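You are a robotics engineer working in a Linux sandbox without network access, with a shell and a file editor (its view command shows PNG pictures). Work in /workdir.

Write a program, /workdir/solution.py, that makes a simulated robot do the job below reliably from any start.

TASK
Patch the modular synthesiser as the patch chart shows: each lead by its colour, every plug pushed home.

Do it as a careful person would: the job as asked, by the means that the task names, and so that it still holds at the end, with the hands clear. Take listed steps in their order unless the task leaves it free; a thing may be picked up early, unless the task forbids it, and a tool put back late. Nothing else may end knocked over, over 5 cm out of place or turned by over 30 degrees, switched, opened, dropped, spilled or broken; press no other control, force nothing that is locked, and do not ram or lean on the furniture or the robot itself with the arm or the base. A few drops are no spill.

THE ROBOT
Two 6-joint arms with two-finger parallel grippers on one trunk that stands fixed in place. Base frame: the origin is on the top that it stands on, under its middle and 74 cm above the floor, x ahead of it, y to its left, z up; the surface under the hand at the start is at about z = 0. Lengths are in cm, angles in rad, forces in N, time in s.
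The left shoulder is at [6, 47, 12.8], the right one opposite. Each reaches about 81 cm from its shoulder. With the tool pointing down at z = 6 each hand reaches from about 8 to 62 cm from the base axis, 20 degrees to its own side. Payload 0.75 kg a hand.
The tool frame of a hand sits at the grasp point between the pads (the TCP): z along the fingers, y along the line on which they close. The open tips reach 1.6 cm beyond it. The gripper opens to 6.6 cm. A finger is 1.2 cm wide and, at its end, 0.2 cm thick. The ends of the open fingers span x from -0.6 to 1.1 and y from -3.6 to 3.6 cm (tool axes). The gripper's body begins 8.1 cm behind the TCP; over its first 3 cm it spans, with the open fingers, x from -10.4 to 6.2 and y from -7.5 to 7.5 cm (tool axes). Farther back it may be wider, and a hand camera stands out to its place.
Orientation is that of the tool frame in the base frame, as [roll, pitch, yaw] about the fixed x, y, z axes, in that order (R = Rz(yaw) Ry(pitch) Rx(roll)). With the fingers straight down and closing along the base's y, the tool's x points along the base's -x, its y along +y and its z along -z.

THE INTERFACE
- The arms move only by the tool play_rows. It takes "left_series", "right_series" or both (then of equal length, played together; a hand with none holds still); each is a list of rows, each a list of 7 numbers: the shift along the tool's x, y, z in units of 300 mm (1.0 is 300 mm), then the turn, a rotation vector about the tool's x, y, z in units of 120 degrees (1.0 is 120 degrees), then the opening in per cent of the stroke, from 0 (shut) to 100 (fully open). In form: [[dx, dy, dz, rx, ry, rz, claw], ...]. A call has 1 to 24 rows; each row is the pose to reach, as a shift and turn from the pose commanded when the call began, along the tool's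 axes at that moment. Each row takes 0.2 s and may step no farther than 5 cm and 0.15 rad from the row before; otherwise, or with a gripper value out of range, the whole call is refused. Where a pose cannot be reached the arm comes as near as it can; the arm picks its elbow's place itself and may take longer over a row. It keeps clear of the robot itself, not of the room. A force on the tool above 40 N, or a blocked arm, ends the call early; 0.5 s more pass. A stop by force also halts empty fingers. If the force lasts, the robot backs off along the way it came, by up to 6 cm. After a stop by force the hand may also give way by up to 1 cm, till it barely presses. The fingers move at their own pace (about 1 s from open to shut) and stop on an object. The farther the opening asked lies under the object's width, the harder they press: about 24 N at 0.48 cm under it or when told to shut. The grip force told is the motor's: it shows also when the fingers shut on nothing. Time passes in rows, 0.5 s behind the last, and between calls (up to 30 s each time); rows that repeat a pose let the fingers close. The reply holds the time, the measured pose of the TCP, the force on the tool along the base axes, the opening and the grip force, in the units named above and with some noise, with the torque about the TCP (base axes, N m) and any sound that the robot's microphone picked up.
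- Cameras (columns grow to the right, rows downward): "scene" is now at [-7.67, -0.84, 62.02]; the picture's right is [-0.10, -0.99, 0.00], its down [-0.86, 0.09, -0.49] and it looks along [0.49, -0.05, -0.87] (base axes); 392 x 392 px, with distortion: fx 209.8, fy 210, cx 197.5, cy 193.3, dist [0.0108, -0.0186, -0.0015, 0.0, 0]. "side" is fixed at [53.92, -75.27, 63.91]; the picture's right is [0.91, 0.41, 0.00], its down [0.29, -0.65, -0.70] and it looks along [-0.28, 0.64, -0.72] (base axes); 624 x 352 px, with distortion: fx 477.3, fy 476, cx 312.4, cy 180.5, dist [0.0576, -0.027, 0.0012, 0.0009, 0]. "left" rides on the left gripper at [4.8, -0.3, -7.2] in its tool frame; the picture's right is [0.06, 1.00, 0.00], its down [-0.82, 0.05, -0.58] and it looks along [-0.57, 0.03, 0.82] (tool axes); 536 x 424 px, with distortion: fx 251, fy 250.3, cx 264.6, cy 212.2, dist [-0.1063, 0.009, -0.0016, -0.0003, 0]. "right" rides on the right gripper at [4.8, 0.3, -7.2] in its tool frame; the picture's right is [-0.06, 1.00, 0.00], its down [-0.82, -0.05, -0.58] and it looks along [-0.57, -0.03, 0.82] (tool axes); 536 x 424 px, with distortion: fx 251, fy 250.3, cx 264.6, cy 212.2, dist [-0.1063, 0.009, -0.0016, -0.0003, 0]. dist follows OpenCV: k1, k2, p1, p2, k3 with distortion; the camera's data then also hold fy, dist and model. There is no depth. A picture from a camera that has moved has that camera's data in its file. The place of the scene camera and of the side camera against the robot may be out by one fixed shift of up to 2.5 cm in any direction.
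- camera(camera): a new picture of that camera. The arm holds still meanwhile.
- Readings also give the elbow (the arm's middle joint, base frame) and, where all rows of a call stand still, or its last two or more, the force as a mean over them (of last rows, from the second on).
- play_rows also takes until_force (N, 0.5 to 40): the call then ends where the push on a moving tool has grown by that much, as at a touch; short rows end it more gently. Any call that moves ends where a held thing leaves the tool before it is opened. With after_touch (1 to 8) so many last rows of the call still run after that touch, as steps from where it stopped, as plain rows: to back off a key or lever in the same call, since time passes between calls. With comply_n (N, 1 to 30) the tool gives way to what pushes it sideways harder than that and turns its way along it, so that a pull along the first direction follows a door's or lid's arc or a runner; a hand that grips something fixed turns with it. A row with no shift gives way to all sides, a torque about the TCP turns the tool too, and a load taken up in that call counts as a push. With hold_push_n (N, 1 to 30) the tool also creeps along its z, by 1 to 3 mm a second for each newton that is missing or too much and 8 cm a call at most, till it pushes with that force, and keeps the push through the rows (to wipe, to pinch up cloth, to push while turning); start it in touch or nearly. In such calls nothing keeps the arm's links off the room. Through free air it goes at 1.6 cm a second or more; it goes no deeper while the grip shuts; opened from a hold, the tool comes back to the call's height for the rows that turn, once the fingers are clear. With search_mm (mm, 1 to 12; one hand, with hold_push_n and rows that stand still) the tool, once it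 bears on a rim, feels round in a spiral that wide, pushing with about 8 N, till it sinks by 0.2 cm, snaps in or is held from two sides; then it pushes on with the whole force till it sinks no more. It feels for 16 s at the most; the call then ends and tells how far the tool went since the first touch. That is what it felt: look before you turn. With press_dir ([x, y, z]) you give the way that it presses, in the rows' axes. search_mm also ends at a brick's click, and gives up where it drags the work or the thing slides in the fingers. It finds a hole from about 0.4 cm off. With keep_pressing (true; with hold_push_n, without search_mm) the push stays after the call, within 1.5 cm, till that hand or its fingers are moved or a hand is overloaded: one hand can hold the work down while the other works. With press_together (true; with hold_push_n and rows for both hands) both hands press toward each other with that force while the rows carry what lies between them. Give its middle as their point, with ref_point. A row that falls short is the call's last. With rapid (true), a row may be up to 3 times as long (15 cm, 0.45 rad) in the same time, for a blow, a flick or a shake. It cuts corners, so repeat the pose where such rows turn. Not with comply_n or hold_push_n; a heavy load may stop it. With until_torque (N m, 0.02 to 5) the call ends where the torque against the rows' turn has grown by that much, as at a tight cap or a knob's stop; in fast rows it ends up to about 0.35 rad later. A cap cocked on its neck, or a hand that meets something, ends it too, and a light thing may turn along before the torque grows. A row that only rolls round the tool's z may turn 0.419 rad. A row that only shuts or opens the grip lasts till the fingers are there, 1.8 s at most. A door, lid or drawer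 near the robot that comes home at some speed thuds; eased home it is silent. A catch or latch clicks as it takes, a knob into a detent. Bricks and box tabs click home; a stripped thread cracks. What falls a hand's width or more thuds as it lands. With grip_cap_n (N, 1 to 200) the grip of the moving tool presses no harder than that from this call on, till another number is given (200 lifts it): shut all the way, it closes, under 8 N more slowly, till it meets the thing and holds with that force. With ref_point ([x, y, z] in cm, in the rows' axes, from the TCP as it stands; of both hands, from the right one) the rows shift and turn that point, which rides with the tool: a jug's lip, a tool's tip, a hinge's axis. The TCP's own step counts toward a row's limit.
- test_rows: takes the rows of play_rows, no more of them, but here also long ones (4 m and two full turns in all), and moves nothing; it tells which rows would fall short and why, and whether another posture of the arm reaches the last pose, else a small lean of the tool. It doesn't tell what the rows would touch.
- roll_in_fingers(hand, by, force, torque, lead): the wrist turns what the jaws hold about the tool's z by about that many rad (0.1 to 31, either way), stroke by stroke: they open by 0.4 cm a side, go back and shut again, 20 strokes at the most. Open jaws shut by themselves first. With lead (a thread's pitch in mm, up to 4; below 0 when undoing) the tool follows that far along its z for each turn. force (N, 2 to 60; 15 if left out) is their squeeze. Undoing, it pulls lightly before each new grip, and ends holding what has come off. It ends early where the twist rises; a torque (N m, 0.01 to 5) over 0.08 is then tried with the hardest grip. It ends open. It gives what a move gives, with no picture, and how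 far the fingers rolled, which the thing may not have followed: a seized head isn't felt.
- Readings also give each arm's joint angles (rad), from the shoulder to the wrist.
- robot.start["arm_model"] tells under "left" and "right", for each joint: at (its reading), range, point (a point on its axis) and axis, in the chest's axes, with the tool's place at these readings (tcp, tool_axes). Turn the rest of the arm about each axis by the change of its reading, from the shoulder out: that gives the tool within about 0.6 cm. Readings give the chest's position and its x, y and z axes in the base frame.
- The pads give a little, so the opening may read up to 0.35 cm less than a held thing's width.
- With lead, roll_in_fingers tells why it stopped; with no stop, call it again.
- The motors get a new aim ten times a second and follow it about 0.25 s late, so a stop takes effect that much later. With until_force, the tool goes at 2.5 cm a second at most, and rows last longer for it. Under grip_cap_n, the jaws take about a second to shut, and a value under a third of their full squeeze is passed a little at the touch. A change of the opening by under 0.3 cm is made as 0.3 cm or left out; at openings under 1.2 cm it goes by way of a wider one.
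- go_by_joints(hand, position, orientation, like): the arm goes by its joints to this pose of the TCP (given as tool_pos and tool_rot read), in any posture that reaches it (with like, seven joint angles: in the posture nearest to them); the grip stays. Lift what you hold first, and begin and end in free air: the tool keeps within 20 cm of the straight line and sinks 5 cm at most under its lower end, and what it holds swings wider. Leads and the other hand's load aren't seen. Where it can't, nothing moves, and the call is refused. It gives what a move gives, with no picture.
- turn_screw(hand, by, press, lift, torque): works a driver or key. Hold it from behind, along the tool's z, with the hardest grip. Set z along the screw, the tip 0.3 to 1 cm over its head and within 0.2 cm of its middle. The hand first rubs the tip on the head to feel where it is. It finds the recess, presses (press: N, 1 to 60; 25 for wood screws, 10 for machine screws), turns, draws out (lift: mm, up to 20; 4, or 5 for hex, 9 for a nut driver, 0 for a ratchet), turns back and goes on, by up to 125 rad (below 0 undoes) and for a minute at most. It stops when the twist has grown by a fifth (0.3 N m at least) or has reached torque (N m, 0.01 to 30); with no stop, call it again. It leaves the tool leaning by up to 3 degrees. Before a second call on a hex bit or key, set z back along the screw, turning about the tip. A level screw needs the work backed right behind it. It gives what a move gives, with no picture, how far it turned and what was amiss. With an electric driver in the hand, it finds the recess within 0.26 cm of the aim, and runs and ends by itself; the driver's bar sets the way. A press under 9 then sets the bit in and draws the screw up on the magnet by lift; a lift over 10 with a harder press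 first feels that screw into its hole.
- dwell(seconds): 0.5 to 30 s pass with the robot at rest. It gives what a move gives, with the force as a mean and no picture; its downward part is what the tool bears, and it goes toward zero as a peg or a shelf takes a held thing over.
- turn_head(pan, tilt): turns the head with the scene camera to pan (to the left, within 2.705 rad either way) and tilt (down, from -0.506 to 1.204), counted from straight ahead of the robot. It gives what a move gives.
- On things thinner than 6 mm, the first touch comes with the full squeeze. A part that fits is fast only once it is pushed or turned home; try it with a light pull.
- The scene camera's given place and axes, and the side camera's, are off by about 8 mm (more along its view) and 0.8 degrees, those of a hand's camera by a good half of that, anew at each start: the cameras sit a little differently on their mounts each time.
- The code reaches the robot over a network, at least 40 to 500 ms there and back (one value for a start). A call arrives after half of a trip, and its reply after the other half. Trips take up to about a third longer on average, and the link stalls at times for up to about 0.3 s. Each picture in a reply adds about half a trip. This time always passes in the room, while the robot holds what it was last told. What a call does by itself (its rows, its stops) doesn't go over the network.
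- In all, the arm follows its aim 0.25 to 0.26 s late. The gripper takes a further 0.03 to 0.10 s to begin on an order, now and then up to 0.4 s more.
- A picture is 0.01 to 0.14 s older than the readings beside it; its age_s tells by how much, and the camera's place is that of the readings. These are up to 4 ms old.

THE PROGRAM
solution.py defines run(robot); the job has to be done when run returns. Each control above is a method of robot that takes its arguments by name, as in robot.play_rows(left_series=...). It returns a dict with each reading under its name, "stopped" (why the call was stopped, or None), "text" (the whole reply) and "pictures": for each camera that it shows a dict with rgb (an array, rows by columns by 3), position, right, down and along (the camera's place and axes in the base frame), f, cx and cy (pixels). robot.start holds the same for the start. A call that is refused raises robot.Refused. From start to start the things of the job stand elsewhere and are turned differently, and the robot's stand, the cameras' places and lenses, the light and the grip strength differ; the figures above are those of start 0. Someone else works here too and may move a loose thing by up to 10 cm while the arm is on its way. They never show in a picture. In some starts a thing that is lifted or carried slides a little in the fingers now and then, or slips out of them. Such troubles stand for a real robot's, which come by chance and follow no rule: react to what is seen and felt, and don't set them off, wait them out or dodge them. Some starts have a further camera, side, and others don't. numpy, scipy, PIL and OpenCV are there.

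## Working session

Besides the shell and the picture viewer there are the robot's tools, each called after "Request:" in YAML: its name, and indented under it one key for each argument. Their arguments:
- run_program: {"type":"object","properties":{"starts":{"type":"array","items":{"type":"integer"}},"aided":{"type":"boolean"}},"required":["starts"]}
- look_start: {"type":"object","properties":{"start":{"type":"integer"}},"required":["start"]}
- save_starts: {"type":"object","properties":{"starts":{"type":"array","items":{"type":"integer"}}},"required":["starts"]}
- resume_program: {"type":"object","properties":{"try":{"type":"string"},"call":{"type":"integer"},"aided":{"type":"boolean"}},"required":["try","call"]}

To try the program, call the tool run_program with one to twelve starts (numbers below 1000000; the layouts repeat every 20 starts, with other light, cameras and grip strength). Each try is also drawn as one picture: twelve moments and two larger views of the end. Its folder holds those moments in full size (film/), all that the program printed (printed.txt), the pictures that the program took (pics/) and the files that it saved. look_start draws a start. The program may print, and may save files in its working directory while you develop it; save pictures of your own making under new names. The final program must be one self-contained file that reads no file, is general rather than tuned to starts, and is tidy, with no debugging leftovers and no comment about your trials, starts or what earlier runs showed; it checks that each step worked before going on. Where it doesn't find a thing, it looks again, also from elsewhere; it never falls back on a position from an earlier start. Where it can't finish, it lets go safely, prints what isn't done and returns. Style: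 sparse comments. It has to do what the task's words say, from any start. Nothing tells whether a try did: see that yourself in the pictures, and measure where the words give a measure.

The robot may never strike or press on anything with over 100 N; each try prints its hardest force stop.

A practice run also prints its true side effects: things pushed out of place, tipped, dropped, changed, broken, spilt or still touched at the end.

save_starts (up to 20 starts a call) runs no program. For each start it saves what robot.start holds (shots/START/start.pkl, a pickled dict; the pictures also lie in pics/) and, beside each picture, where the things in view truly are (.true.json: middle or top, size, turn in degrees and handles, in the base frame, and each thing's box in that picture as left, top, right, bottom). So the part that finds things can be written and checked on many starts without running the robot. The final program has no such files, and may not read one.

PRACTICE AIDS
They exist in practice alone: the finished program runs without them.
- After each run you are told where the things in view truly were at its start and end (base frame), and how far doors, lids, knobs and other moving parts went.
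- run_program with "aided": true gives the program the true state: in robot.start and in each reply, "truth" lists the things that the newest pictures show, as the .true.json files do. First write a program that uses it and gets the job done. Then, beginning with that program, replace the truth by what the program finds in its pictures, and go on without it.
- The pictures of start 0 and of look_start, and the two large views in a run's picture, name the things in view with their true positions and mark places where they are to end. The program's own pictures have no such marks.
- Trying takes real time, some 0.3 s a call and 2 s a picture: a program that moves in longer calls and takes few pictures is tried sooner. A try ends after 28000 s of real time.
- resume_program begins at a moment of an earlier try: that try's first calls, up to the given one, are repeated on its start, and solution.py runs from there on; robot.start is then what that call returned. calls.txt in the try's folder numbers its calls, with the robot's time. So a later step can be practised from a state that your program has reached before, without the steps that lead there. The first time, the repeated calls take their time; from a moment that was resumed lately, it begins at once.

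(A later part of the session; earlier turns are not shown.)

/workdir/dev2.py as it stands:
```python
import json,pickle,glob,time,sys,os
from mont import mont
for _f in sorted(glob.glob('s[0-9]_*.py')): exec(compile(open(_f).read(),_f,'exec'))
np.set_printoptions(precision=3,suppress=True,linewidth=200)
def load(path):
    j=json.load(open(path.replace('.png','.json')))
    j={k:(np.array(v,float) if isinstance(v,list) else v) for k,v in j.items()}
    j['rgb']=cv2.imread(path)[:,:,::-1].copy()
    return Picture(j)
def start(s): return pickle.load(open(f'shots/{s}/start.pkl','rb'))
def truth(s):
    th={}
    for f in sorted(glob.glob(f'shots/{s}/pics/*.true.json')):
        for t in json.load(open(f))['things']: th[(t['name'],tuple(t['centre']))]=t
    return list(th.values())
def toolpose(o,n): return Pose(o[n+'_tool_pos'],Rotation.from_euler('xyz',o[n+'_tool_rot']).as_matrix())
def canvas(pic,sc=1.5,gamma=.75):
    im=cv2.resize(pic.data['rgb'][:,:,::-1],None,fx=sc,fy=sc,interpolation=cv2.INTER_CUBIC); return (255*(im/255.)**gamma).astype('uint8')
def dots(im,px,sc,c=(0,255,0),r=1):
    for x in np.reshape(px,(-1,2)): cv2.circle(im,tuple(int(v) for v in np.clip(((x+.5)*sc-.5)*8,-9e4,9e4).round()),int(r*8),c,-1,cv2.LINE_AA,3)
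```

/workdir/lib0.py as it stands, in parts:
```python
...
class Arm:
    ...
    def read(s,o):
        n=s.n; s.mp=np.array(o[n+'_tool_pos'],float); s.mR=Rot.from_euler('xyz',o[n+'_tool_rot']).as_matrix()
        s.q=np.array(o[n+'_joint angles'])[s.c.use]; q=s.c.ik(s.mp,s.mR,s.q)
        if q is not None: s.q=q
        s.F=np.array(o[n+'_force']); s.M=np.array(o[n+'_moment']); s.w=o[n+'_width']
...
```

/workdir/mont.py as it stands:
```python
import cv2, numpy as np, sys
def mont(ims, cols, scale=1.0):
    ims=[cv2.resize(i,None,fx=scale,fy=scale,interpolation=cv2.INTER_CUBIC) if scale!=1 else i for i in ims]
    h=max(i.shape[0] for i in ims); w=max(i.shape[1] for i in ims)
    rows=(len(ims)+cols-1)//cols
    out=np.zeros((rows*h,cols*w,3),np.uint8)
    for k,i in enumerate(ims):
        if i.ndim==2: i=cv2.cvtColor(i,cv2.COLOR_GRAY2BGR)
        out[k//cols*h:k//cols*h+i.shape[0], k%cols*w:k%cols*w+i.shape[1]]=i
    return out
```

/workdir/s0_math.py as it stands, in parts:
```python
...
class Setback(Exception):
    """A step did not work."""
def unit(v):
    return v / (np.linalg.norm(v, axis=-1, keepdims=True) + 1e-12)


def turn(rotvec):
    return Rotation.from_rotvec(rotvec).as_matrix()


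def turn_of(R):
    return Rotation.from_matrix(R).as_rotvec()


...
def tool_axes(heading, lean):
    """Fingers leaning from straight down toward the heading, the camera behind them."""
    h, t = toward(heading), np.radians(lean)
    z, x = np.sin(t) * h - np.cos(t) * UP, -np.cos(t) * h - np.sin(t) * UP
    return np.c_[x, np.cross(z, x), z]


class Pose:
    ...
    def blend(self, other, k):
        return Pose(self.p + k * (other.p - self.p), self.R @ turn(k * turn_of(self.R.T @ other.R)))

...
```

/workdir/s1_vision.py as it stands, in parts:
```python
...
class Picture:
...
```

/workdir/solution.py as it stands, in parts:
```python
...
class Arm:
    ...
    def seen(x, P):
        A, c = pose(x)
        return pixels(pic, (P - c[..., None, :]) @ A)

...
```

View /workdir/v/a.png

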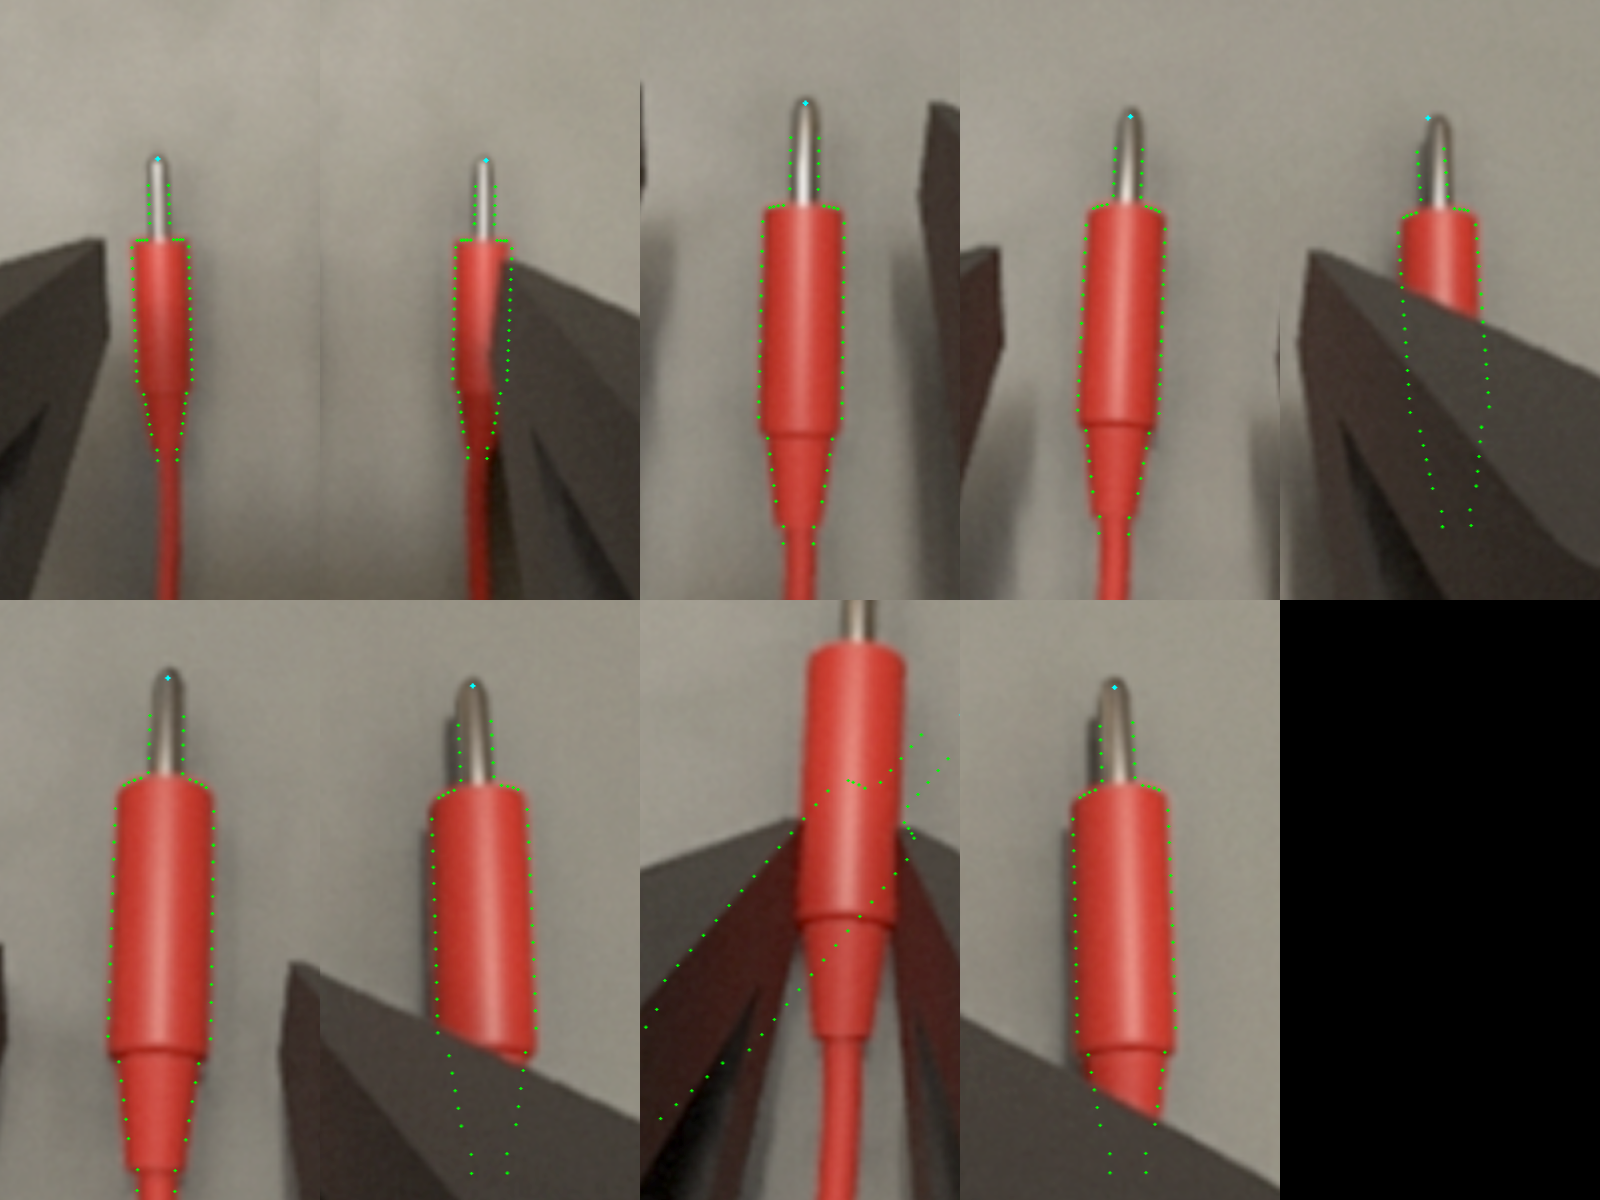

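```bash
cd /workdir && cat > t5.py <<'E'
exec(open('dev2.py').read())
for s in range(20):
    T=truth(s)
    print(s,[(t['centre'],t.get('size'),t.get('yaw'),t.get('tilt')) for t in T if 'chart' in t['name'] and abs(t['centre'][1])<30],[(t['centre'][:2],t['yaw']) for t in T if 'modular' in t['name']],[t['centre'][:2] for t in T if 'purple plug' in t['name']])
print(sorted({t['name'] for s in range(20) for t in truth(s)}))
ims=[]
for s in (0,3,7,19):
    st=start(s)
    for c in ('left','right'): ims.append(canvas(Picture(st['pictures'][c]),1))
    ims.append(canvas(Picture(st['pictures']['scene']),2)[30:454,130:666])
cv2.imwrite('v/a.png',mont(ims,3))
E
python3 t5.py
```

```text
0 [] [([30.2, -3.7], -77.0)] [[41.4, 23.4], [42.5, 20.3]]
1 [] [([32.6, -3.9], -102.0)] [[49.4, 18.1], [49.7, 14.5]]
2 [] [([33.7, -1.2], -94.0)] [[44.4, 23.0], [45.0, 19.5]]
3 [] [([31.7, -1.9], -80.0)] [[46.8, 19.7], [47.2, 16.1]]
4 [] [([32.4, -3.7], -97.0)] [[50.2, 18.5], [48.8, 15.1]]
5 [] [([36.1, -2.7], -86.0)] [[50.8, 21.7], [51.2, 18.1]]
6 [] [([31.8, -3.2], -111.0)] [[52.2, 13.6], [54.0, 10.5]]
7 [] [([31.7, -2.6], -105.0)] [[44.2, 22.1], [42.8, 18.8]]
8 [] [([32.9, -1.2], -89.0)] [[48.8, 18.6], [48.4, 15.0]]
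9 [] [([34.5, -3.9], -92.0)] [[50.6, 19.4], [50.2, 15.8]]
10 [] [([31.2, 3.6], -85.0)] [[45.7, 26.6], [44.5, 23.2]]
11 [] [([36.1, 3.0], -87.0)] [[45.6, 26.8], [46.3, 23.3]]
12 [] [([30.6, -2.9], -113.0)] [[49.5, 20.9], [48.3, 17.5]]
13 [] [([36.6, -3.4], -98.0)] [[43.3, 21.0], [42.7, 17.5]]
14 [] [([37.7, 1.1], -90.0)] [[48.6, 26.3], [47.0, 23.1]]
15 [] [([35.7, -3.9], -78.0)] [[43.7, 22.5], [44.3, 18.9]]
16 [] [([34.7, -2.4], -114.0)] [[46.8, 23.4], [46.5, 19.8]]
17 [([58.2, -10.6, 13.3], [42.0, 19.3, 26.5], -100.0, 0)] [([29.1, -3.0], -93.0)] [[41.0, 20.1], [41.9, 16.6]]
18 [([61.0, -13.3, 13.3], [42.0, 19.3, 26.5], -93.0, 0)] [([34.3, 2.9], -88.0)] [[50.2, 16.5]]
19 [] [([36.0, -2.7], -87.0)] [[47.3, 22.6], [45.3, 19.7]]
['blue plug', 'blue synth lead', 'green plug', 'green synth lead', 'modular synthesiser', 'patch chart', 'purple plug', 'purple synth lead', 'red plug', 'red synth lead', 'yellow plug', 'yellow synth lead']
```

View /workdir/v/a.png

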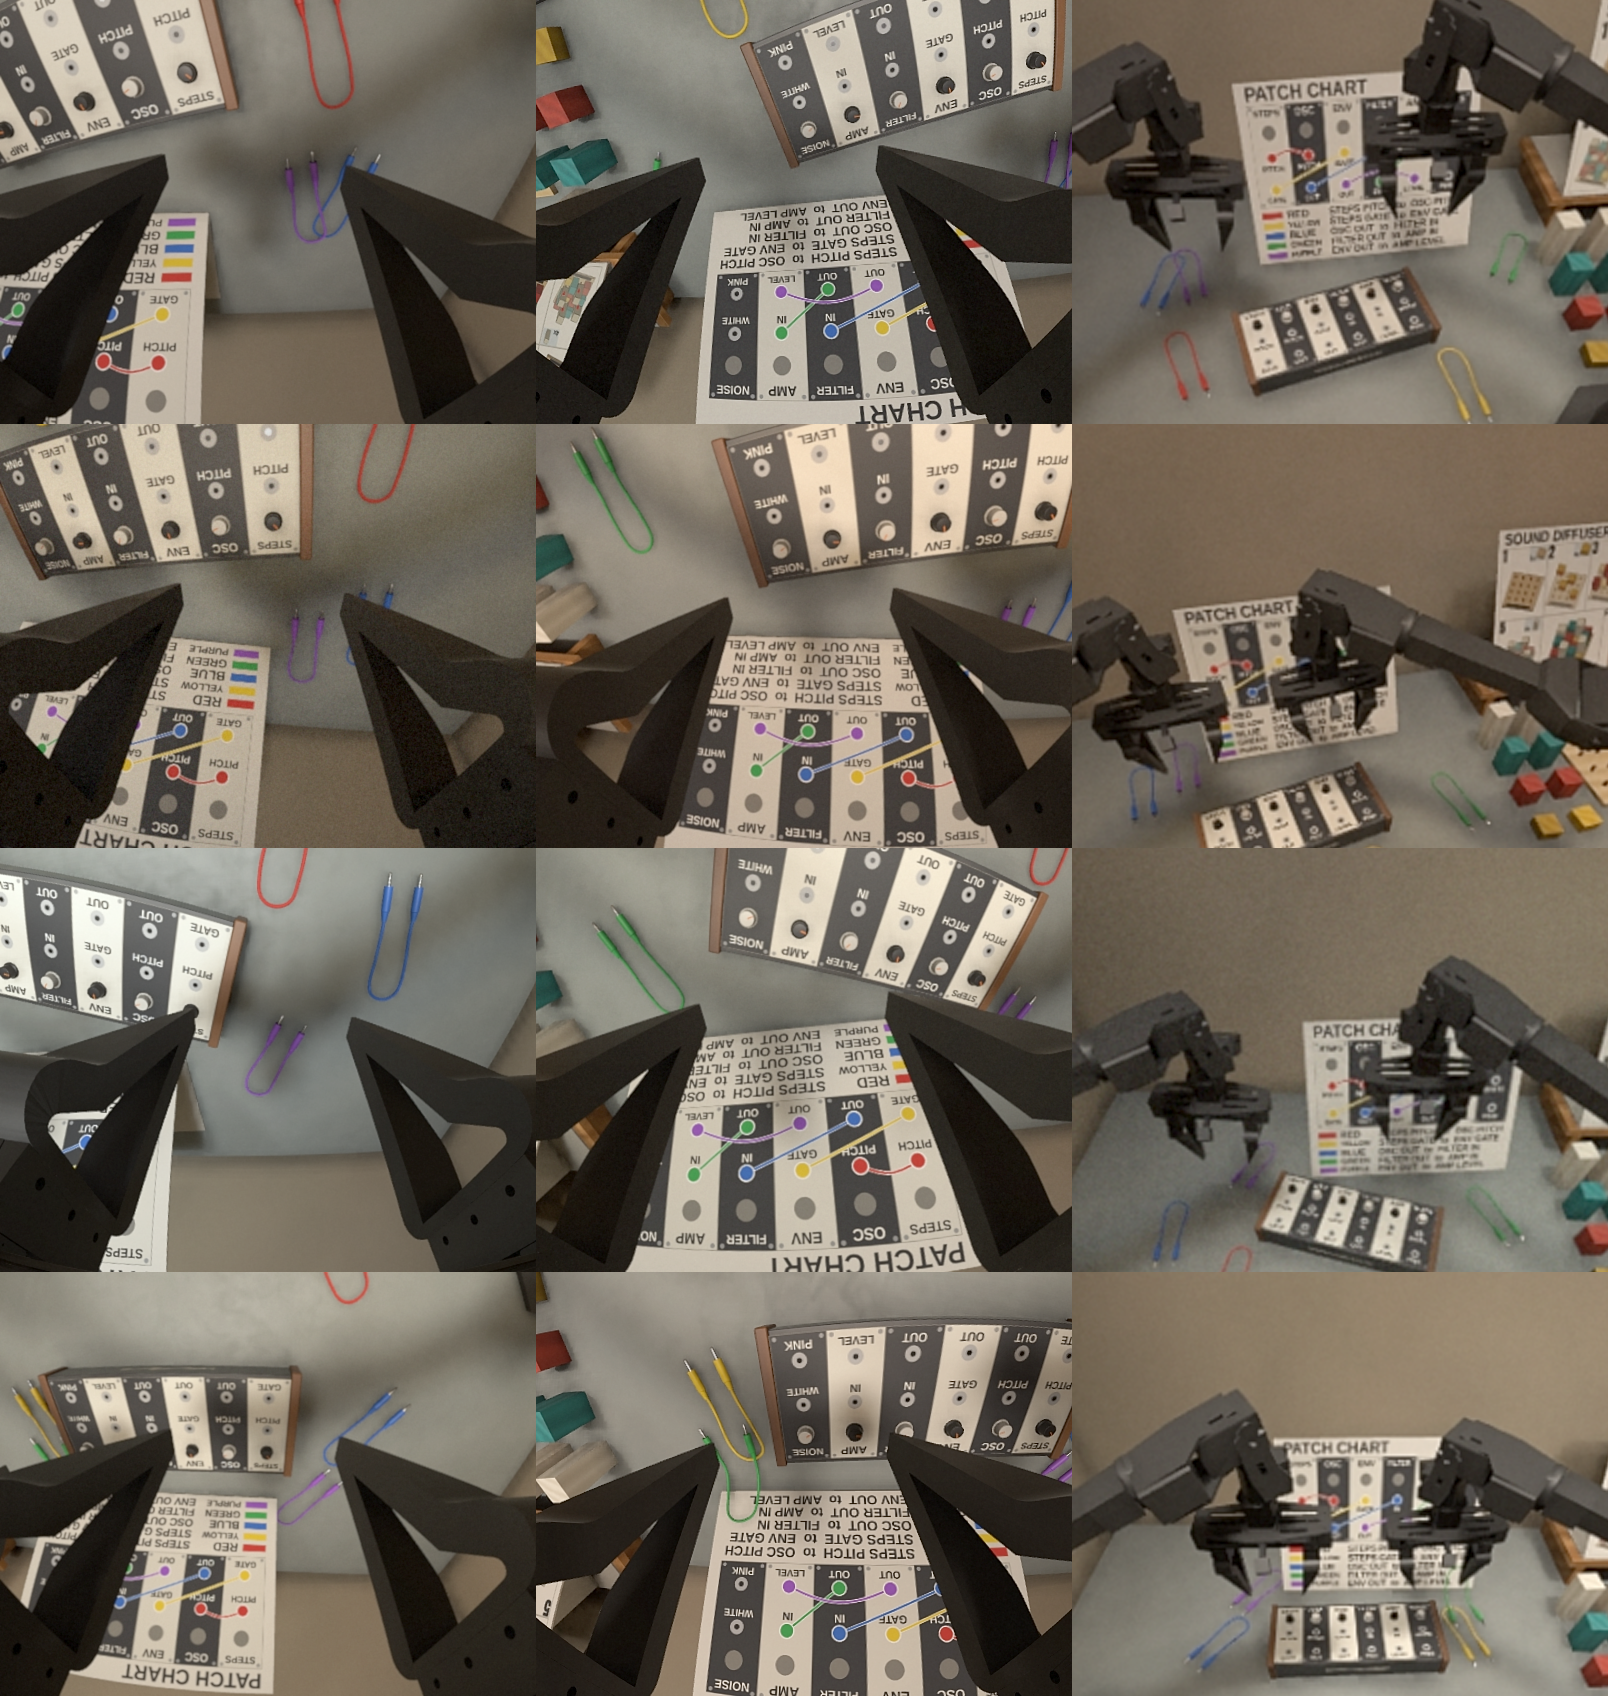

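```bash
cd /workdir && cat > s3_arm.py <<'E'


# ---------------------------------------------------------------- arms

STROKE = 6.6
DEADBAND = np.array([3, 10, 10, 4, 4, 4]) * 1e-3


class Chain:
    """Kinematics of one arm, kept to the posture with the wrist bent down."""

    def __init__(self, start, side):
        model = start['arm_model'][side]
        chest = Pose(start['chest position'], np.transpose(start['chest axes']))
        self.used = [i for i, (low, high) in enumerate(model['range']) if high > low]
        self.zero = np.array(model['at'])[self.used]
        self.points = chest @ np.array(model['point'])[self.used]
        self.axes = unit(np.array(model['axis'])[self.used] @ chest.R.T)
        self.tool = chest @ Pose(model['tcp'], Rotation.from_matrix(np.transpose(model['tool_axes'])).as_matrix())
        self.low, self.high = np.array(model['range'])[self.used].T + [[0.07], [-0.07]]
        self.low[2], self.low[4] = 0.25, 0.2

    def forward(self, q):
        frame, points, axes = Pose(np.zeros(3), np.eye(3)), [], []
        for point, axis, Q in zip(self.points, self.axes, turn(self.axes * (q - self.zero)[:, None])):
            points.append(frame @ point)
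            axes.append(frame.R @ axis)
            frame = frame @ Pose(point - Q @ point, Q)
        tool = frame @ self.tool
        return tool, np.r_[np.cross(axes, tool.p - points).T, np.transpose(axes)]

    def pose(self, q):
        return self.forward(q)[0]

    def solve(self, goal, near):
        for q in (near, self.zero):
            for _ in range(40):
                tool, J = self.forward(q)
                miss = np.r_[goal.p - tool.p, 20 * turn_of(goal.R @ tool.R.T)]
                if np.linalg.norm(miss) < 1e-3:
                    return q
                J[3:] *= 20
                step = np.linalg.solve(J.T @ J + 0.05 * np.eye(6), J.T @ miss)
                q = np.clip(q + step * min(1, 0.4 / np.abs(step).max()), self.low, self.high)
        return None


class Arm:
    def __init__(self, start, side):
        self.side, self.sign = side, 1 if side == 'left' else -1
        self.chain = Chain(start, side)
        self.read(start)
        self.aim, self.sag, self.opening = self.q, np.zeros(6), STROKE
        self.mount = self.tool.inv() @ Picture(start['pictures'][side]).pose
        self.eye = self.mount
        self.plug = self.panel = self.panel_from = None

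    def read(self, reply):
        self.tool = Pose(reply[self.side + '_tool_pos'], Rotation.from_euler('xyz', reply[self.side + '_tool_rot']).as_matrix())
        rough = np.array(reply[self.side + '_joint angles'])[self.chain.used]
        exact = self.chain.solve(self.tool, rough)
        self.q = exact if exact is not None and np.abs(exact - rough).max() < 0.05 else rough
        self.width, self.force = reply[self.side + '_width'], np.array(reply[self.side + '_force'])

    def reaches(self, goal):
        return self.chain.solve(goal, self.q) is not None

    def joints(self, goal, near=None):
        q = self.chain.solve(goal, self.q if near is None else near)
        if q is None:
            raise Setback(f'the {self.side} hand cannot reach {goal.p.round(1)}')
        return q

    def path(self, *goals):
        """Joint angles along straight lines through the goals; by the joints where a line cannot be followed."""
        path, here = [self.q], self.tool
        for goal in goals:
            shift, angle = here.gap(goal)
            parts = np.linspace(0, 1, int(max(shift / 3, angle / 0.15)) + 2)[1:]
            leg = [path[-1]]
            for k in parts:
                q = self.chain.solve(here.blend(goal, k), leg[-1])
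                if q is None or np.abs(q - leg[-1]).max() > 0.6:
                    leg = list(np.linspace(path[-1], self.joints(goal, path[-1]), 2 * len(parts) + 1))
                    break
                leg.append(q)
            path, here = path + leg[1:], goal
        return np.array(path)

    def aims(self, path):
        """The path with the lead that the joints need against their weight and friction."""
        way = path[-1] - path[-2]
        lead = np.where(np.abs(way) > 5e-4, self.sag + DEADBAND * np.sign(way), self.aim - self.q)
        return path + np.linspace(self.aim - self.q, lead, len(path))


class Rig:
    def __init__(self, robot):
        self.robot = robot
        self.left, self.right = self.arms = Arm(robot.start, 'left'), Arm(robot.start, 'right')

    def other(self, arm):
        return self.right if arm is self.left else self.left

    def read(self, reply):
        for arm in self.arms:
            arm.read(reply)

    def play(self, aims, **options):
        """Sends rows of joint aims, as many for each arm."""
        for first in range(0, len(next(iter(aims.values()))), 24):
            series = {}
            for arm, rows in aims.items():
                back = arm.chain.pose(arm.aim).inv()
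                steps = [back @ arm.chain.pose(q) for q in rows[first:first + 24]]
                series[arm.side + '_series'] = [
                    np.r_[s.p / 30, turn_of(s.R) / np.radians(120), 100 * arm.opening / STROKE].tolist() for s in steps]
            try:
                reply = self.robot.play_rows(**series, **options)
            except self.robot.Refused as refusal:
                raise Setback(f'a move was refused: {refusal}')
            self.read(reply)
            cut_short = reply['stopped'] or 'out of reach' in reply['text']
            for arm, rows in aims.items():
                arm.aim = arm.q if cut_short else rows[:first + 24][-1]
            trace_play(self, aims, reply)  #dev
            if cut_short:
                raise Setback(f"a move was cut short: {reply['stopped'] or 'out of reach'}")

    def follow(self, paths, speed=4.5, free=True):
        """Eases the arms along their paths together, at no more than speed cm a row."""
        aims = {arm: arm.aims(path) for arm, path in paths.items()}
        lengths = {}
        for arm, rows in aims.items():
            poses = [arm.chain.pose(q) for q in rows]
            gaps = np.array([a.gap(b) for a, b in zip(poses, poses[1:])])
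            lengths[arm] = np.r_[0, np.cumsum((gaps / [speed, 0.135]).max(1) + 1e-6)]
        t = np.linspace(0, 1, int(1.5 * max(s[-1] for s in lengths.values())) + 3)[1:]
        t = np.r_[t * t * (3 - 2 * t), 1]
        self.play({arm: np.transpose([np.interp(t * lengths[arm][-1], lengths[arm], column) for column in rows.T])
                   for arm, rows in aims.items()})
        for arm, path in paths.items() if free else ():
            arm.sag = np.clip(arm.sag + 0.6 * (path[-1] - arm.q), -0.04, 0.04)

    def go(self, arm, *goals, **options):
        self.follow({arm: arm.path(*goals)}, **options)

    def grip(self, arm, opening):
        arm.opening = opening
        self.play({arm: [arm.aim] * 3})

    def wait(self, seconds):
        self.read(self.robot.dwell(seconds=seconds))

    def look(self, arm):
        pic = Picture(self.robot.camera(camera=arm.side)['pictures'][arm.side])
        pic.tool = pic.pose @ arm.mount.inv()
        pic.pose = pic.tool @ arm.eye
        trace_look(self, arm, pic)  #dev
        return pic

    def survey(self):
        return Picture(self.robot.camera(camera='scene')['pictures']['scene'])
E
cat > t6.py <<'E'
exec(open('dev2.py').read())
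st=start(0); L=Arm(st,'left'); R=Arm(st,'right')
def sh(a,p,h,l):
    t=time.time(); q=a.chain.solve(Pose(p,tool_axes(h,l)),a.q); print(a.side,p,h,l,q,round(time.time()-t,3))
for z in (30,33,36):
  for l in (10,20,30): sh(L,[24,7,z],-70,l)
for h in (20,30,40,50): sh(R,[25,0,16],h,55)
for h in (-50,-30,-15,0,10,25): sh(L,[25,5,8],h,55); sh(L,[38,-6,8],h,55)
for h in (-70,-50,-30): sh(L,[22,10,14],h,35); sh(L,[35,8,14],h,35)
sh(L,[54,10.5,1.6],0,0); sh(L,[54,10.5,1.6],0,15); sh(L,[54,10.5,34],-38,45); sh(L,[18,30,18],0,0)
E
python3 t6.py; cat runs/004_start0/calls.txt | tail -20 | cut -c1-200
```

```text
left [24, 7, 30] -70 10 [ 1.142  0.197  1.083  0.014  1.689 -0.078] 0.001
left [24, 7, 30] -70 20 [ 1.134  0.061  1.295  0.03   1.439 -0.087] 0.001
left [24, 7, 30] -70 30 [ 1.126 -0.057  1.487  0.051  1.192 -0.103] 0.001
left [24, 7, 33] -70 10 [ 1.142  0.244  0.907  0.014  1.817 -0.076] 0.001
left [24, 7, 33] -70 20 [ 1.134  0.092  1.152  0.03   1.551 -0.084] 0.001
left [24, 7, 33] -70 30 [ 1.126 -0.037  1.361  0.049  1.297 -0.097] 0.001
left [24, 7, 36] -70 10 [ 1.142  0.329  0.663  0.015  1.976 -0.074] 0.001
left [24, 7, 36] -70 20 [ 1.134  0.141  0.978  0.03   1.676 -0.08 ] 0.001
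left [24, 7, 36] -70 30 [ 1.126 -0.004  1.218  0.048  1.407 -0.092] 0.001
right [25, 0, 16] 20 55 [ 1.483  0.288  1.709 -1.098  0.985  1.711] 0.001
right [25, 0, 16] 30 55 [ 1.446  0.216  1.816 -1.147  0.798  1.646] 0.001
right [25, 0, 16] 40 55 [ 1.395  0.156  1.902 -1.185  0.603  1.56 ] 0.001
right [25, 0, 16] 50 55 [ 1.329  0.11   1.965 -1.182  0.4    1.426] 0.001
left [25, 5, 8] -50 55 [ 1.29   0.151  2.248 -2.027  0.379  2.305] 0.002
left [38, -6, 8] -50 55 None 0.012
left [25, 5, 8] -30 55 [ 1.429  0.237  2.113 -1.489  0.702  2.094] 0.001
left [38, -6, 8] -30 55 [ 1.192  0.608  1.469 -1.212  0.573  1.576] 0.001
left [25, 5, 8] -15 55 [ 1.486  0.33   1.96  -1.259  0.943  2.077] 0.001
left [38, -6, 8] -15 55 [ 1.25   0.708  1.284 -1.109  0.869  1.63 ] 0.001
left [25, 5, 8] 0 55 [ 1.508  0.437  1.777 -1.088  1.175  2.094] 0.001
left [38, -6, 8] 0 55 [ 1.284  0.854  1.006 -1.018  1.175  1.654] 0.001
left [25, 5, 8] 10 55 [ 1.506  0.513  1.641 -0.995  1.327  2.116] 0.001
left [38, -6, 8] 10 55 [ 1.293  0.998  0.727 -0.973  1.399  1.638] 0.001
left [25, 5, 8] 25 55 [ 1.485  0.634  1.422 -0.877  1.552  2.16 ] 0.001
left [38, -6, 8] 25 55 None 0.012
left [22, 10, 14] -70 35 [ 1.139 -0.135  2.153  0.096  0.518 -0.152] 0.001
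left [35, 8, 14] -70 35 [ 0.845  0.138  1.82   0.362  0.639 -0.609] 0.001
left [22, 10, 14] -50 35 [ 1.274 -0.115  2.131 -0.411  0.594  0.68 ] 0.001
left [35, 8, 14] -50 35 [ 0.95   0.119  1.845 -0.082  0.57   0.131] 0.001
left [22, 10, 14] -30 35 [ 1.378 -0.042  2.048 -0.637  0.814  1.225] 0.001
left [35, 8, 14] -30 35 [ 1.05   0.155  1.796 -0.463  0.701  0.808] 0.001
left [54, 10.5, 1.6] 0 0 None 0.012
left [54, 10.5, 1.6] 0 15 [ 0.706  0.884  0.899 -0.183  1.164  0.761] 0.001
left [54, 10.5, 34] -38 45 [ 0.646  0.441  0.763  0.013  1.153 -0.018] 0.001
left [18, 30, 18] 0 0 [ 0.956 -0.491  2.198  0.001  1.435  0.955] 0.001
47 43.3 s camera
48 43.4 s camera
49 47.1 s play_rows
50 48.2 s play_rows
51 49.6 s play_rows
52 51.8 s play_rows
53 51.9 s camera
54 53.9 s play_rows
55 53.9 s camera
56 55.7 s play_rows
57 55.8 s camera
58 57.8 s play_rows
59 57.8 s camera
60 58.1 s camera
61 59.6 s play_rows
62 59.7 s camera
63 60.0 s camera
64 75.2 s play_rows
65 75.3 s camera
66 75.6 s camera
```

```bash
cd /workdir && cat > devhooks.py <<'E'


import pickle, time, os, traceback
np.set_printoptions(precision=2, suppress=True, linewidth=220)
LOG = []
NOW = dict(t=0, calls=0, truth=[])


def note(*a):
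    print(f"[{NOW['calls']} {NOW['t']:.0f}s]", *[round(x, 2) if isinstance(x, float) else x for x in a], flush=True)


def trace_play(rig, aims, reply):
    for arm in aims:
        LOG.append(dict(call=NOW['calls'], side=arm.side, aim=arm.aim, q=arm.q, force=arm.force, width=arm.width, sag=arm.sag,
                        mean=reply.get(arm.side + '_mean force'), moment=reply[arm.side + '_moment'], p=arm.tool.p, R=arm.tool.R))
    extra = [l for l in reply['text'].split('\n') if not l.startswith(('left_', 'right_', 'chest', 'head', 't:', 'left joints', 'right joints'))]
    if extra:
        note('TEXT', extra)


def trace_look(rig, arm, pic):
    LOG.append(dict(call=NOW['calls'], look=arm.side, eye=(pic.pose.p, pic.pose.R), tool=(pic.tool.p, pic.tool.R), truth=NOW['truth']))


def true_plugs(colour):
    return [(t['centre'], t['tilt']) for t in NOW['truth'] if t['name'] == colour + ' plug']


class Counted:
    def __init__(self, robot):
        self.r, self.start, self.Refused = robot, robot.start, robot.Refused

    def __getattr__(self, name):
        def call(**kw):
            o = getattr(self.r, name)(**kw)
            NOW['calls'] += 1
            NOW['t'] = o.get('t', NOW['t'])
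            if o.get('truth') and name == 'camera':
                NOW['truth'] = o['truth']
            return o
        return call


def checkpoint(job, label):
    robot, job.rig.robot = job.rig.robot, None
    def plain(o):
        if isinstance(o, (Pose, Arm, Chain, Rig, Job)):
            return o
    with open(f"state_{NOW['calls']}.pkl", 'wb') as f:
        P = pickle.Pickler(f)
        P.dump(flatten(job, {}))
    job.rig.robot = robot
    note('CHECKPOINT', label)


def flatten(o, seen):
    if type(o).__name__ in ('Pose', 'Arm', 'Chain', 'Rig', 'Job'):
        if id(o) not in seen:
            seen[id(o)] = d = {'__cls': type(o).__name__}
            d.update({k: flatten(v, seen) for k, v in vars(o).items()})
        return seen[id(o)]
    if isinstance(o, (list, tuple)):
        return type(o)(flatten(v, seen) for v in o)
    if isinstance(o, dict):
        return {k: flatten(v, seen) for k, v in o.items()}
    return o


def inflate(o, seen):
    if isinstance(o, dict) and '__cls' in o:
        if id(o) not in seen:
            seen[id(o)] = x = object.__new__(globals()[o['__cls']])
            x.__dict__.update({k: inflate(v, seen) for k, v in o.items() if k != '__cls'})
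        return seen[id(o)]
    if isinstance(o, (list, tuple)):
        return type(o)(inflate(v, seen) for v in o)
    if isinstance(o, dict):
        return {k: inflate(v, seen) for k, v in o.items()}
    return o


real_run = globals().get('run')


def run(robot):
    robot = Counted(robot)
    t0 = time.time()
    try:
        if 'STATE' in globals():
            import base64
            NOW['calls'] = STATE[0]
            job = inflate(pickle.loads(base64.b64decode(STATE[1])), {})
            job.rig.robot = robot
            resumed(job)
        else:
            (globals().get('experiment') or real_run)(robot)
    except Exception:
        traceback.print_exc()
        print(traceback.format_exc())
    finally:
        note('real time', time.time() - t0, 'cpu', time.process_time())
        pickle.dump(LOG, open('log.pkl', 'wb'))
E
cat > build.py <<'E'
import sys,glob,re,base64
args=sys.argv[1:]
src=''.join(open(f).read() for f in sorted(glob.glob('s[0-9]_*.py')))
if args and args[0]=='final':
    src=''.join(l for l in src.splitlines(True) if not l.rstrip().endswith('#dev'))
else:
    src+=open('devhooks.py').read()
    for a in args:
        if a.endswith('.py'): src+='\n'+open(a).read()
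        elif ':' in a:
            r,c=a.split(':'); f=glob.glob(f'runs/{r}*/state_{c}.pkl')[0]
            src+=f'\nSTATE=({c},{base64.b64encode(open(f,"rb").read())!r})\n'
compile(src,'solution.py','exec'); open('solution.py','w').write(src); print(len(src.splitlines()),'lines')
E
cat > e1.py <<'E'
def experiment(robot):
    rig=Rig(robot)
    rig.follow({a:a.path(Pose([18,30*a.sign,18],tool_axes(0,0))) for a in rig.arms})
    for a in rig.arms: note(a.tool.p,a.sag*1000)
    rig.survey(); rig.look(rig.left); rig.look(rig.right)
    a=rig.right
    rig.go(a,Pose([30,-8,29],tool_axes(0,55))); note(a.tool.p,a.sag*1000); rig.look(a)
E
python3 build.py e1.py
```

```text
627 lines
```

Request:
run_program:
  starts: [20,21,22,23,24,25,26,27,28,29]
  aided: true

```text
start 20: the program ran to its end; ended at 2 s after 1 calls; force stops 0; side effects: none; picture: runs/005_start20/film.png
truly, at the start (base frame, cm): red synth lead middle [29.1, 23.5, 0.2]; red plug middle [21.3, 22.4, 0.5], turned 112.0 degrees; red plug middle [22.6, 19.0, 0.5], turned 112.0 degrees; yellow synth lead middle [21.3, -23.7, 0.2]; yellow plug middle [13.4, -23.0, 0.5], turned 98.0 degrees; yellow plug middle [13.9, -26.6, 0.5], turned 98.0 degrees; blue synth lead middle [48.4, 27.8, 0.2]; blue plug middle [41.3, 31.3, 0.5], turned 77.0 degrees; blue plug middle [40.5, 27.8, 0.5], turned 76.0 degrees; green synth lead middle [47.9, -41.6, 0.2]; green plug middle [42.3, -36.0, 0.5], turned 58.0 degrees; green plug middle [40.4, -39.0, 0.5], turned 58.0 degrees; purple synth lead middle [49.4, 23.9, 0.4]; purple plug middle [41.4, 23.4, 0.5], turned 105.0 degrees; purple plug middle [42.5, 20.4, 0.5], turned 104.0 degrees; modular synthesiser middle [30.2, -3.7, 3.1],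 turned -77.0 degrees
truly, at the end (base frame, cm): red synth lead middle [29.1, 23.5, 0.2]; red plug middle [21.3, 22.4, 0.5], turned 112.0 degrees; red plug middle [22.6, 19.0, 0.5], turned 112.0 degrees; yellow synth lead middle [21.3, -23.7, 0.2]; yellow plug middle [13.4, -23.0, 0.5], turned 98.0 degrees; yellow plug middle [13.9, -26.6, 0.5], turned 98.0 degrees; blue synth lead middle [48.4, 27.8, 0.2]; blue plug middle [41.3, 31.3, 0.5], turned 77.0 degrees; blue plug middle [40.5, 27.8, 0.5], turned 76.0 degrees; green synth lead middle [47.9, -41.6, 0.2]; green plug middle [42.3, -36.0, 0.5], turned 58.0 degrees; green plug middle [40.4, -39.0, 0.5], turned 58.0 degrees; purple synth lead middle [49.4, 23.9, 0.4]; purple plug middle [41.4, 23.4, 0.5], turned 105.0 degrees; purple plug middle [42.5, 20.4, 0.5], turned 104.0 degrees; yellow block middle [21.5, -47.8, 1.3], turned -95.0 degrees
[1 2s] TEXT ['the left upper arm leant on something, up to 29 N', 'stops so far: 1', 'stopped in row 10 (left hand): the arm was blocked (upper arm on something outside); the commanded pose is now the measured one']
Traceback (most recent call last):
  File "solution.py", line 613, in run
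    (globals().get('experiment') or real_run)(robot)
    ~~~~~~~~~~~~~~~~~~~~~~~~~~~~~~~~~~~~~~~~~^^^^^^^
  File "solution.py", line 623, in experiment
    rig.follow({a:a.path(Pose([18,30*a.sign,18],tool_axes(0,0))) for a in rig.arms})
    ~~~~~~~~~~^^^^^^^^^^^^^^^^^^^^^^^^^^^^^^^^^^^^^^^^^^^^^^^^^^^^^^^^^^^^^^^^^^^^^^
  File "solution.py", line 493, in follow
    self.play({arm: np.transpose([np.interp(t * lengths[arm][-1], lengths[arm], column) for column in rows.T])
    ~~~~~~~~~^^^^^^^^^^^^^^^^^^^^^^^^^^^^^^^^^^^^^^^^^^^^^^^^^^^^^^^^^^^^^^^^^^^^^^^^^^^^^^^^^^^^^^^^^^^^^^^^^
  File "solution.py", line 481, in play
    raise Setback(f"a move was cut short: {reply['stopped'] or 'out of reach'}")
<run_path>.Setback: a move was cut short: stopped in row 10 (left hand): the arm was blocked (upper arm on something outside); the commanded pose is now the measured one
Traceback (most recent call last):
  File "solution.py", line 613, in run
    (globals().get('experiment') or real_run)(robot)
    ~~~~~~~~~~~~~~~~~~~~~~~~~~~~~~~~~~~~~~~~~^^^^^^^
  File "solution.py", line 623, in experiment
    rig.follow({a:a.path(Pose([18,30*a.sign,18],tool_axes(0,0))) for a in rig.arms})
    ~~~~~~~~~~^^^^^^^^^^^^^^^^^^^^^^^^^^^^^^^^^^^^^^^^^^^^^^^^^^^^^^^^^^^^^^^^^^^^^^
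  File "solution.py", line 493, in follow
    self.play({arm: np.transpose([np.interp(t * lengths[arm][-1], lengths[arm], column) for column in rows.T])
    ~~~~~~~~~^^^^^^^^^^^^^^^^^^^^^^^^^^^^^^^^^^^^^^^^^^^^^^^^^^^^^^^^^^^^^^^^^^^^^^^^^^^^^^^^^^^^^^^^^^^^^^^^^
  File "solution.py", line 481, in play
    raise Setback(f"a move was cut short: {reply['stopped'] or 'out of reach'}")
<run_path>.Setback: a move was cut short: stopped in row 10 (left hand): the arm was blocked (upper arm on something outside); the commanded pose is now the measured one

[1 2s] real time 2.02 cpu 0.35

start 21: the program ran to its end; ended at 3 s after 1 calls; force stops 0; side effects: none; picture: runs/005_start21/film.png
truly, at the start (base frame, cm): red synth lead middle [40.8, 23.0, 0.2]; red plug middle [33.0, 21.4, 0.5], turned 115.0 degrees; red plug middle [34.6, 18.1, 0.5], turned 115.0 degrees; yellow synth lead middle [19.8, -18.8, 0.2]; yellow plug middle [12.2, -20.9, 0.5], turned 119.0 degrees; yellow plug middle [14.0, -24.1, 0.5], turned 119.0 degrees; blue synth lead middle [32.4, 20.8, 0.6]; blue plug middle [24.9, 22.9, 0.5], turned 86.0 degrees; blue plug middle [24.6, 19.3, 0.5], turned 86.0 degrees; green synth lead middle [47.2, -33.1, 0.2]; green plug middle [42.7, -29.2, 0.5], turned 73.0 degrees; green plug middle [41.6, -32.7, 0.5], turned 73.0 degrees; purple synth lead middle [57.2, 17.1, 0.2]; purple plug middle [49.4, 18.1, 0.5], turned 96.0 degrees; purple plug middle [49.7, 14.6, 0.5], turned 95.0 degrees; modular synthesiser middle [32.6, -3.9, 3.1], turned -102.0 degrees
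truly, at the end (base frame, cm): red synth lead middle [40.8, 23.0, 0.2]; red plug middle [33.0, 21.4, 0.5], turned 115.0 degrees; red plug middle [34.6, 18.1, 0.5], turned 115.0 degrees; yellow synth lead middle [19.8, -18.8, 0.2]; yellow plug middle [12.2, -20.9, 0.5], turned 119.0 degrees; yellow plug middle [14.0, -24.1, 0.5], turned 119.0 degrees; blue synth lead middle [32.4, 20.8, 0.6]; blue plug middle [24.9, 22.9, 0.5], turned 86.0 degrees; blue plug middle [24.6, 19.3, 0.5], turned 86.0 degrees; green synth lead middle [47.2, -33.1, 0.2]; green plug middle [42.7, -29.2, 0.5], turned 73.0 degrees; green plug middle [41.6, -32.7, 0.5], turned 73.0 degrees; purple synth lead middle [57.2, 17.1, 0.2]; purple plug middle [49.4, 18.1, 0.5], turned 96.0 degrees; purple plug middle [49.7, 14.6, 0.5], turned 95.0 degrees; yellow block middle [21.5, -47.8, 1.3], turned -95.0 degrees
[1 3s] TEXT ['the left upper arm leant on something, up to 97 N', 'hardest press of base, trunk or arm so far: 96 N', 'stops so far: 1', 'stopped in row 11 (left hand): the arm was blocked (upper arm on something outside); the commanded pose is now the measured one']
Traceback (most recent call last):
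  File "solution.py", line 613, in run
    (globals().get('experiment') or real_run)(robot)
    ~~~~~~~~~~~~~~~~~~~~~~~~~~~~~~~~~~~~~~~~~^^^^^^^
  File "solution.py", line 623, in experiment
    rig.follow({a:a.path(Pose([18,30*a.sign,18],tool_axes(0,0))) for a in rig.arms})
    ~~~~~~~~~~^^^^^^^^^^^^^^^^^^^^^^^^^^^^^^^^^^^^^^^^^^^^^^^^^^^^^^^^^^^^^^^^^^^^^^
  File "solution.py", line 493, in follow
    self.play({arm: np.transpose([np.interp(t * lengths[arm][-1], lengths[arm], column) for column in rows.T])
    ~~~~~~~~~^^^^^^^^^^^^^^^^^^^^^^^^^^^^^^^^^^^^^^^^^^^^^^^^^^^^^^^^^^^^^^^^^^^^^^^^^^^^^^^^^^^^^^^^^^^^^^^^^
  File "solution.py", line 481, in play
    raise Setback(f"a move was cut short: {reply['stopped'] or 'out of reach'}")
<run_path>.Setback: a move was cut short: stopped in row 11 (left hand): the arm was blocked (upper arm on something outside); the commanded pose is now the measured one
Traceback (most recent call last):
  File "solution.py", line 613, in run
    (globals().get('experiment') or real_run)(robot)
    ~~~~~~~~~~~~~~~~~~~~~~~~~~~~~~~~~~~~~~~~~^^^^^^^
  File "solution.py", line 623, in experiment
    rig.follow({a:a.path(Pose([18,30*a.sign,18],tool_axes(0,0))) for a in rig.arms})
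    ~~~~~~~~~~^^^^^^^^^^^^^^^^^^^^^^^^^^^^^^^^^^^^^^^^^^^^^^^^^^^^^^^^^^^^^^^^^^^^^^
  File "solution.py", line 493, in follow
    self.play({arm: np.transpose([np.interp(t * lengths[arm][-1], lengths[arm], column) for column in rows.T])
    ~~~~~~~~~^^^^^^^^^^^^^^^^^^^^^^^^^^^^^^^^^^^^^^^^^^^^^^^^^^^^^^^^^^^^^^^^^^^^^^^^^^^^^^^^^^^^^^^^^^^^^^^^^
  File "solution.py", line 481, in play
    raise Setback(f"a move was cut short: {reply['stopped'] or 'out of reach'}")
<run_path>.Setback: a move was cut short: stopped in row 11 (left hand): the arm was blocked (upper arm on something outside); the commanded pose is now the measured one

[1 3s] real time 2.28 cpu 0.41

start 22: the program ran to its end; ended at 2 s after 1 calls; force stops 0; side effects: none; picture: runs/005_start22/film.png
truly, at the start (base frame, cm): red synth lead middle [21.6, 19.2, 0.2]; red plug middle [13.7, 18.0, 0.5], turned 113.0 degrees; red plug middle [15.1, 14.7, 0.5], turned 112.0 degrees; yellow synth lead middle [16.0, -14.4, 0.2]; yellow plug middle [8.7, -17.4, 0.5], turned 126.0 degrees; yellow plug middle [10.8, -20.4, 0.5], turned 126.0 degrees; blue synth lead middle [50.0, 28.0, 0.2]; blue plug middle [42.4, 30.0, 0.5], turned 89.0 degrees; blue plug middle [42.3, 26.4, 0.5], turned 89.0 degrees; green synth lead middle [45.5, -28.7, 0.2]; green plug middle [38.4, -25.8, 0.5], turned 112.0 degrees; green plug middle [39.7, -29.1, 0.5], turned 112.0 degrees; purple synth lead middle [52.3, 22.5, 0.2]; purple plug middle [44.4, 23.0, 0.5], turned 99.0 degrees; purple plug middle [45.0, 19.5, 0.5], turned 99.0 degrees; modular synthesiser middle [33.7, -1.2, 3.1], turned -94.0 degrees
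truly, at the end (base frame, cm): red synth lead middle [21.6, 19.2, 0.2]; red plug middle [13.7, 18.0, 0.5], turned 113.0 degrees; red plug middle [15.1, 14.7, 0.5], turned 112.0 degrees; yellow synth lead middle [16.0, -14.4, 0.2]; yellow plug middle [8.7, -17.4, 0.5], turned 126.0 degrees; yellow plug middle [10.8, -20.4, 0.5], turned 126.0 degrees; blue synth lead middle [50.0, 28.0, 0.2]; blue plug middle [42.4, 30.0, 0.5], turned 89.0 degrees; blue plug middle [42.3, 26.4, 0.5], turned 89.0 degrees; green synth lead middle [45.5, -28.7, 0.2]; green plug middle [38.4, -25.8, 0.5], turned 112.0 degrees; green plug middle [39.7, -29.1, 0.5], turned 112.0 degrees; purple synth lead middle [52.3, 22.5, 0.2]; purple plug middle [44.4, 23.0, 0.5], turned 99.0 degrees; purple plug middle [45.0, 19.5, 0.5], turned 99.0 degrees; yellow block middle [21.5, -47.8, 1.3], turned -95.0 degrees
[1 2s] TEXT ['the left upper arm leant on something, up to 104 N', 'hardest press of base, trunk or arm so far: 103 N', 'stops so far: 1', 'stopped in row 9 (left hand): the arm was blocked (upper arm on something outside); the commanded pose is now the measured one']
Traceback (most recent call last):
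  File "solution.py", line 613, in run
    (globals().get('experiment') or real_run)(robot)
    ~~~~~~~~~~~~~~~~~~~~~~~~~~~~~~~~~~~~~~~~~^^^^^^^
  File "solution.py", line 623, in experiment
    rig.follow({a:a.path(Pose([18,30*a.sign,18],tool_axes(0,0))) for a in rig.arms})
    ~~~~~~~~~~^^^^^^^^^^^^^^^^^^^^^^^^^^^^^^^^^^^^^^^^^^^^^^^^^^^^^^^^^^^^^^^^^^^^^^
  File "solution.py", line 493, in follow
    self.play({arm: np.transpose([np.interp(t * lengths[arm][-1], lengths[arm], column) for column in rows.T])
    ~~~~~~~~~^^^^^^^^^^^^^^^^^^^^^^^^^^^^^^^^^^^^^^^^^^^^^^^^^^^^^^^^^^^^^^^^^^^^^^^^^^^^^^^^^^^^^^^^^^^^^^^^^
  File "solution.py", line 481, in play
    raise Setback(f"a move was cut short: {reply['stopped'] or 'out of reach'}")
<run_path>.Setback: a move was cut short: stopped in row 9 (left hand): the arm was blocked (upper arm on something outside); the commanded pose is now the measured one
Traceback (most recent call last):
  File "solution.py", line 613, in run
    (globals().get('experiment') or real_run)(robot)
    ~~~~~~~~~~~~~~~~~~~~~~~~~~~~~~~~~~~~~~~~~^^^^^^^
  File "solution.py", line 623, in experiment
    rig.follow({a:a.path(Pose([18,30*a.sign,18],tool_axes(0,0))) for a in rig.arms})
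    ~~~~~~~~~~^^^^^^^^^^^^^^^^^^^^^^^^^^^^^^^^^^^^^^^^^^^^^^^^^^^^^^^^^^^^^^^^^^^^^^
  File "solution.py", line 493, in follow
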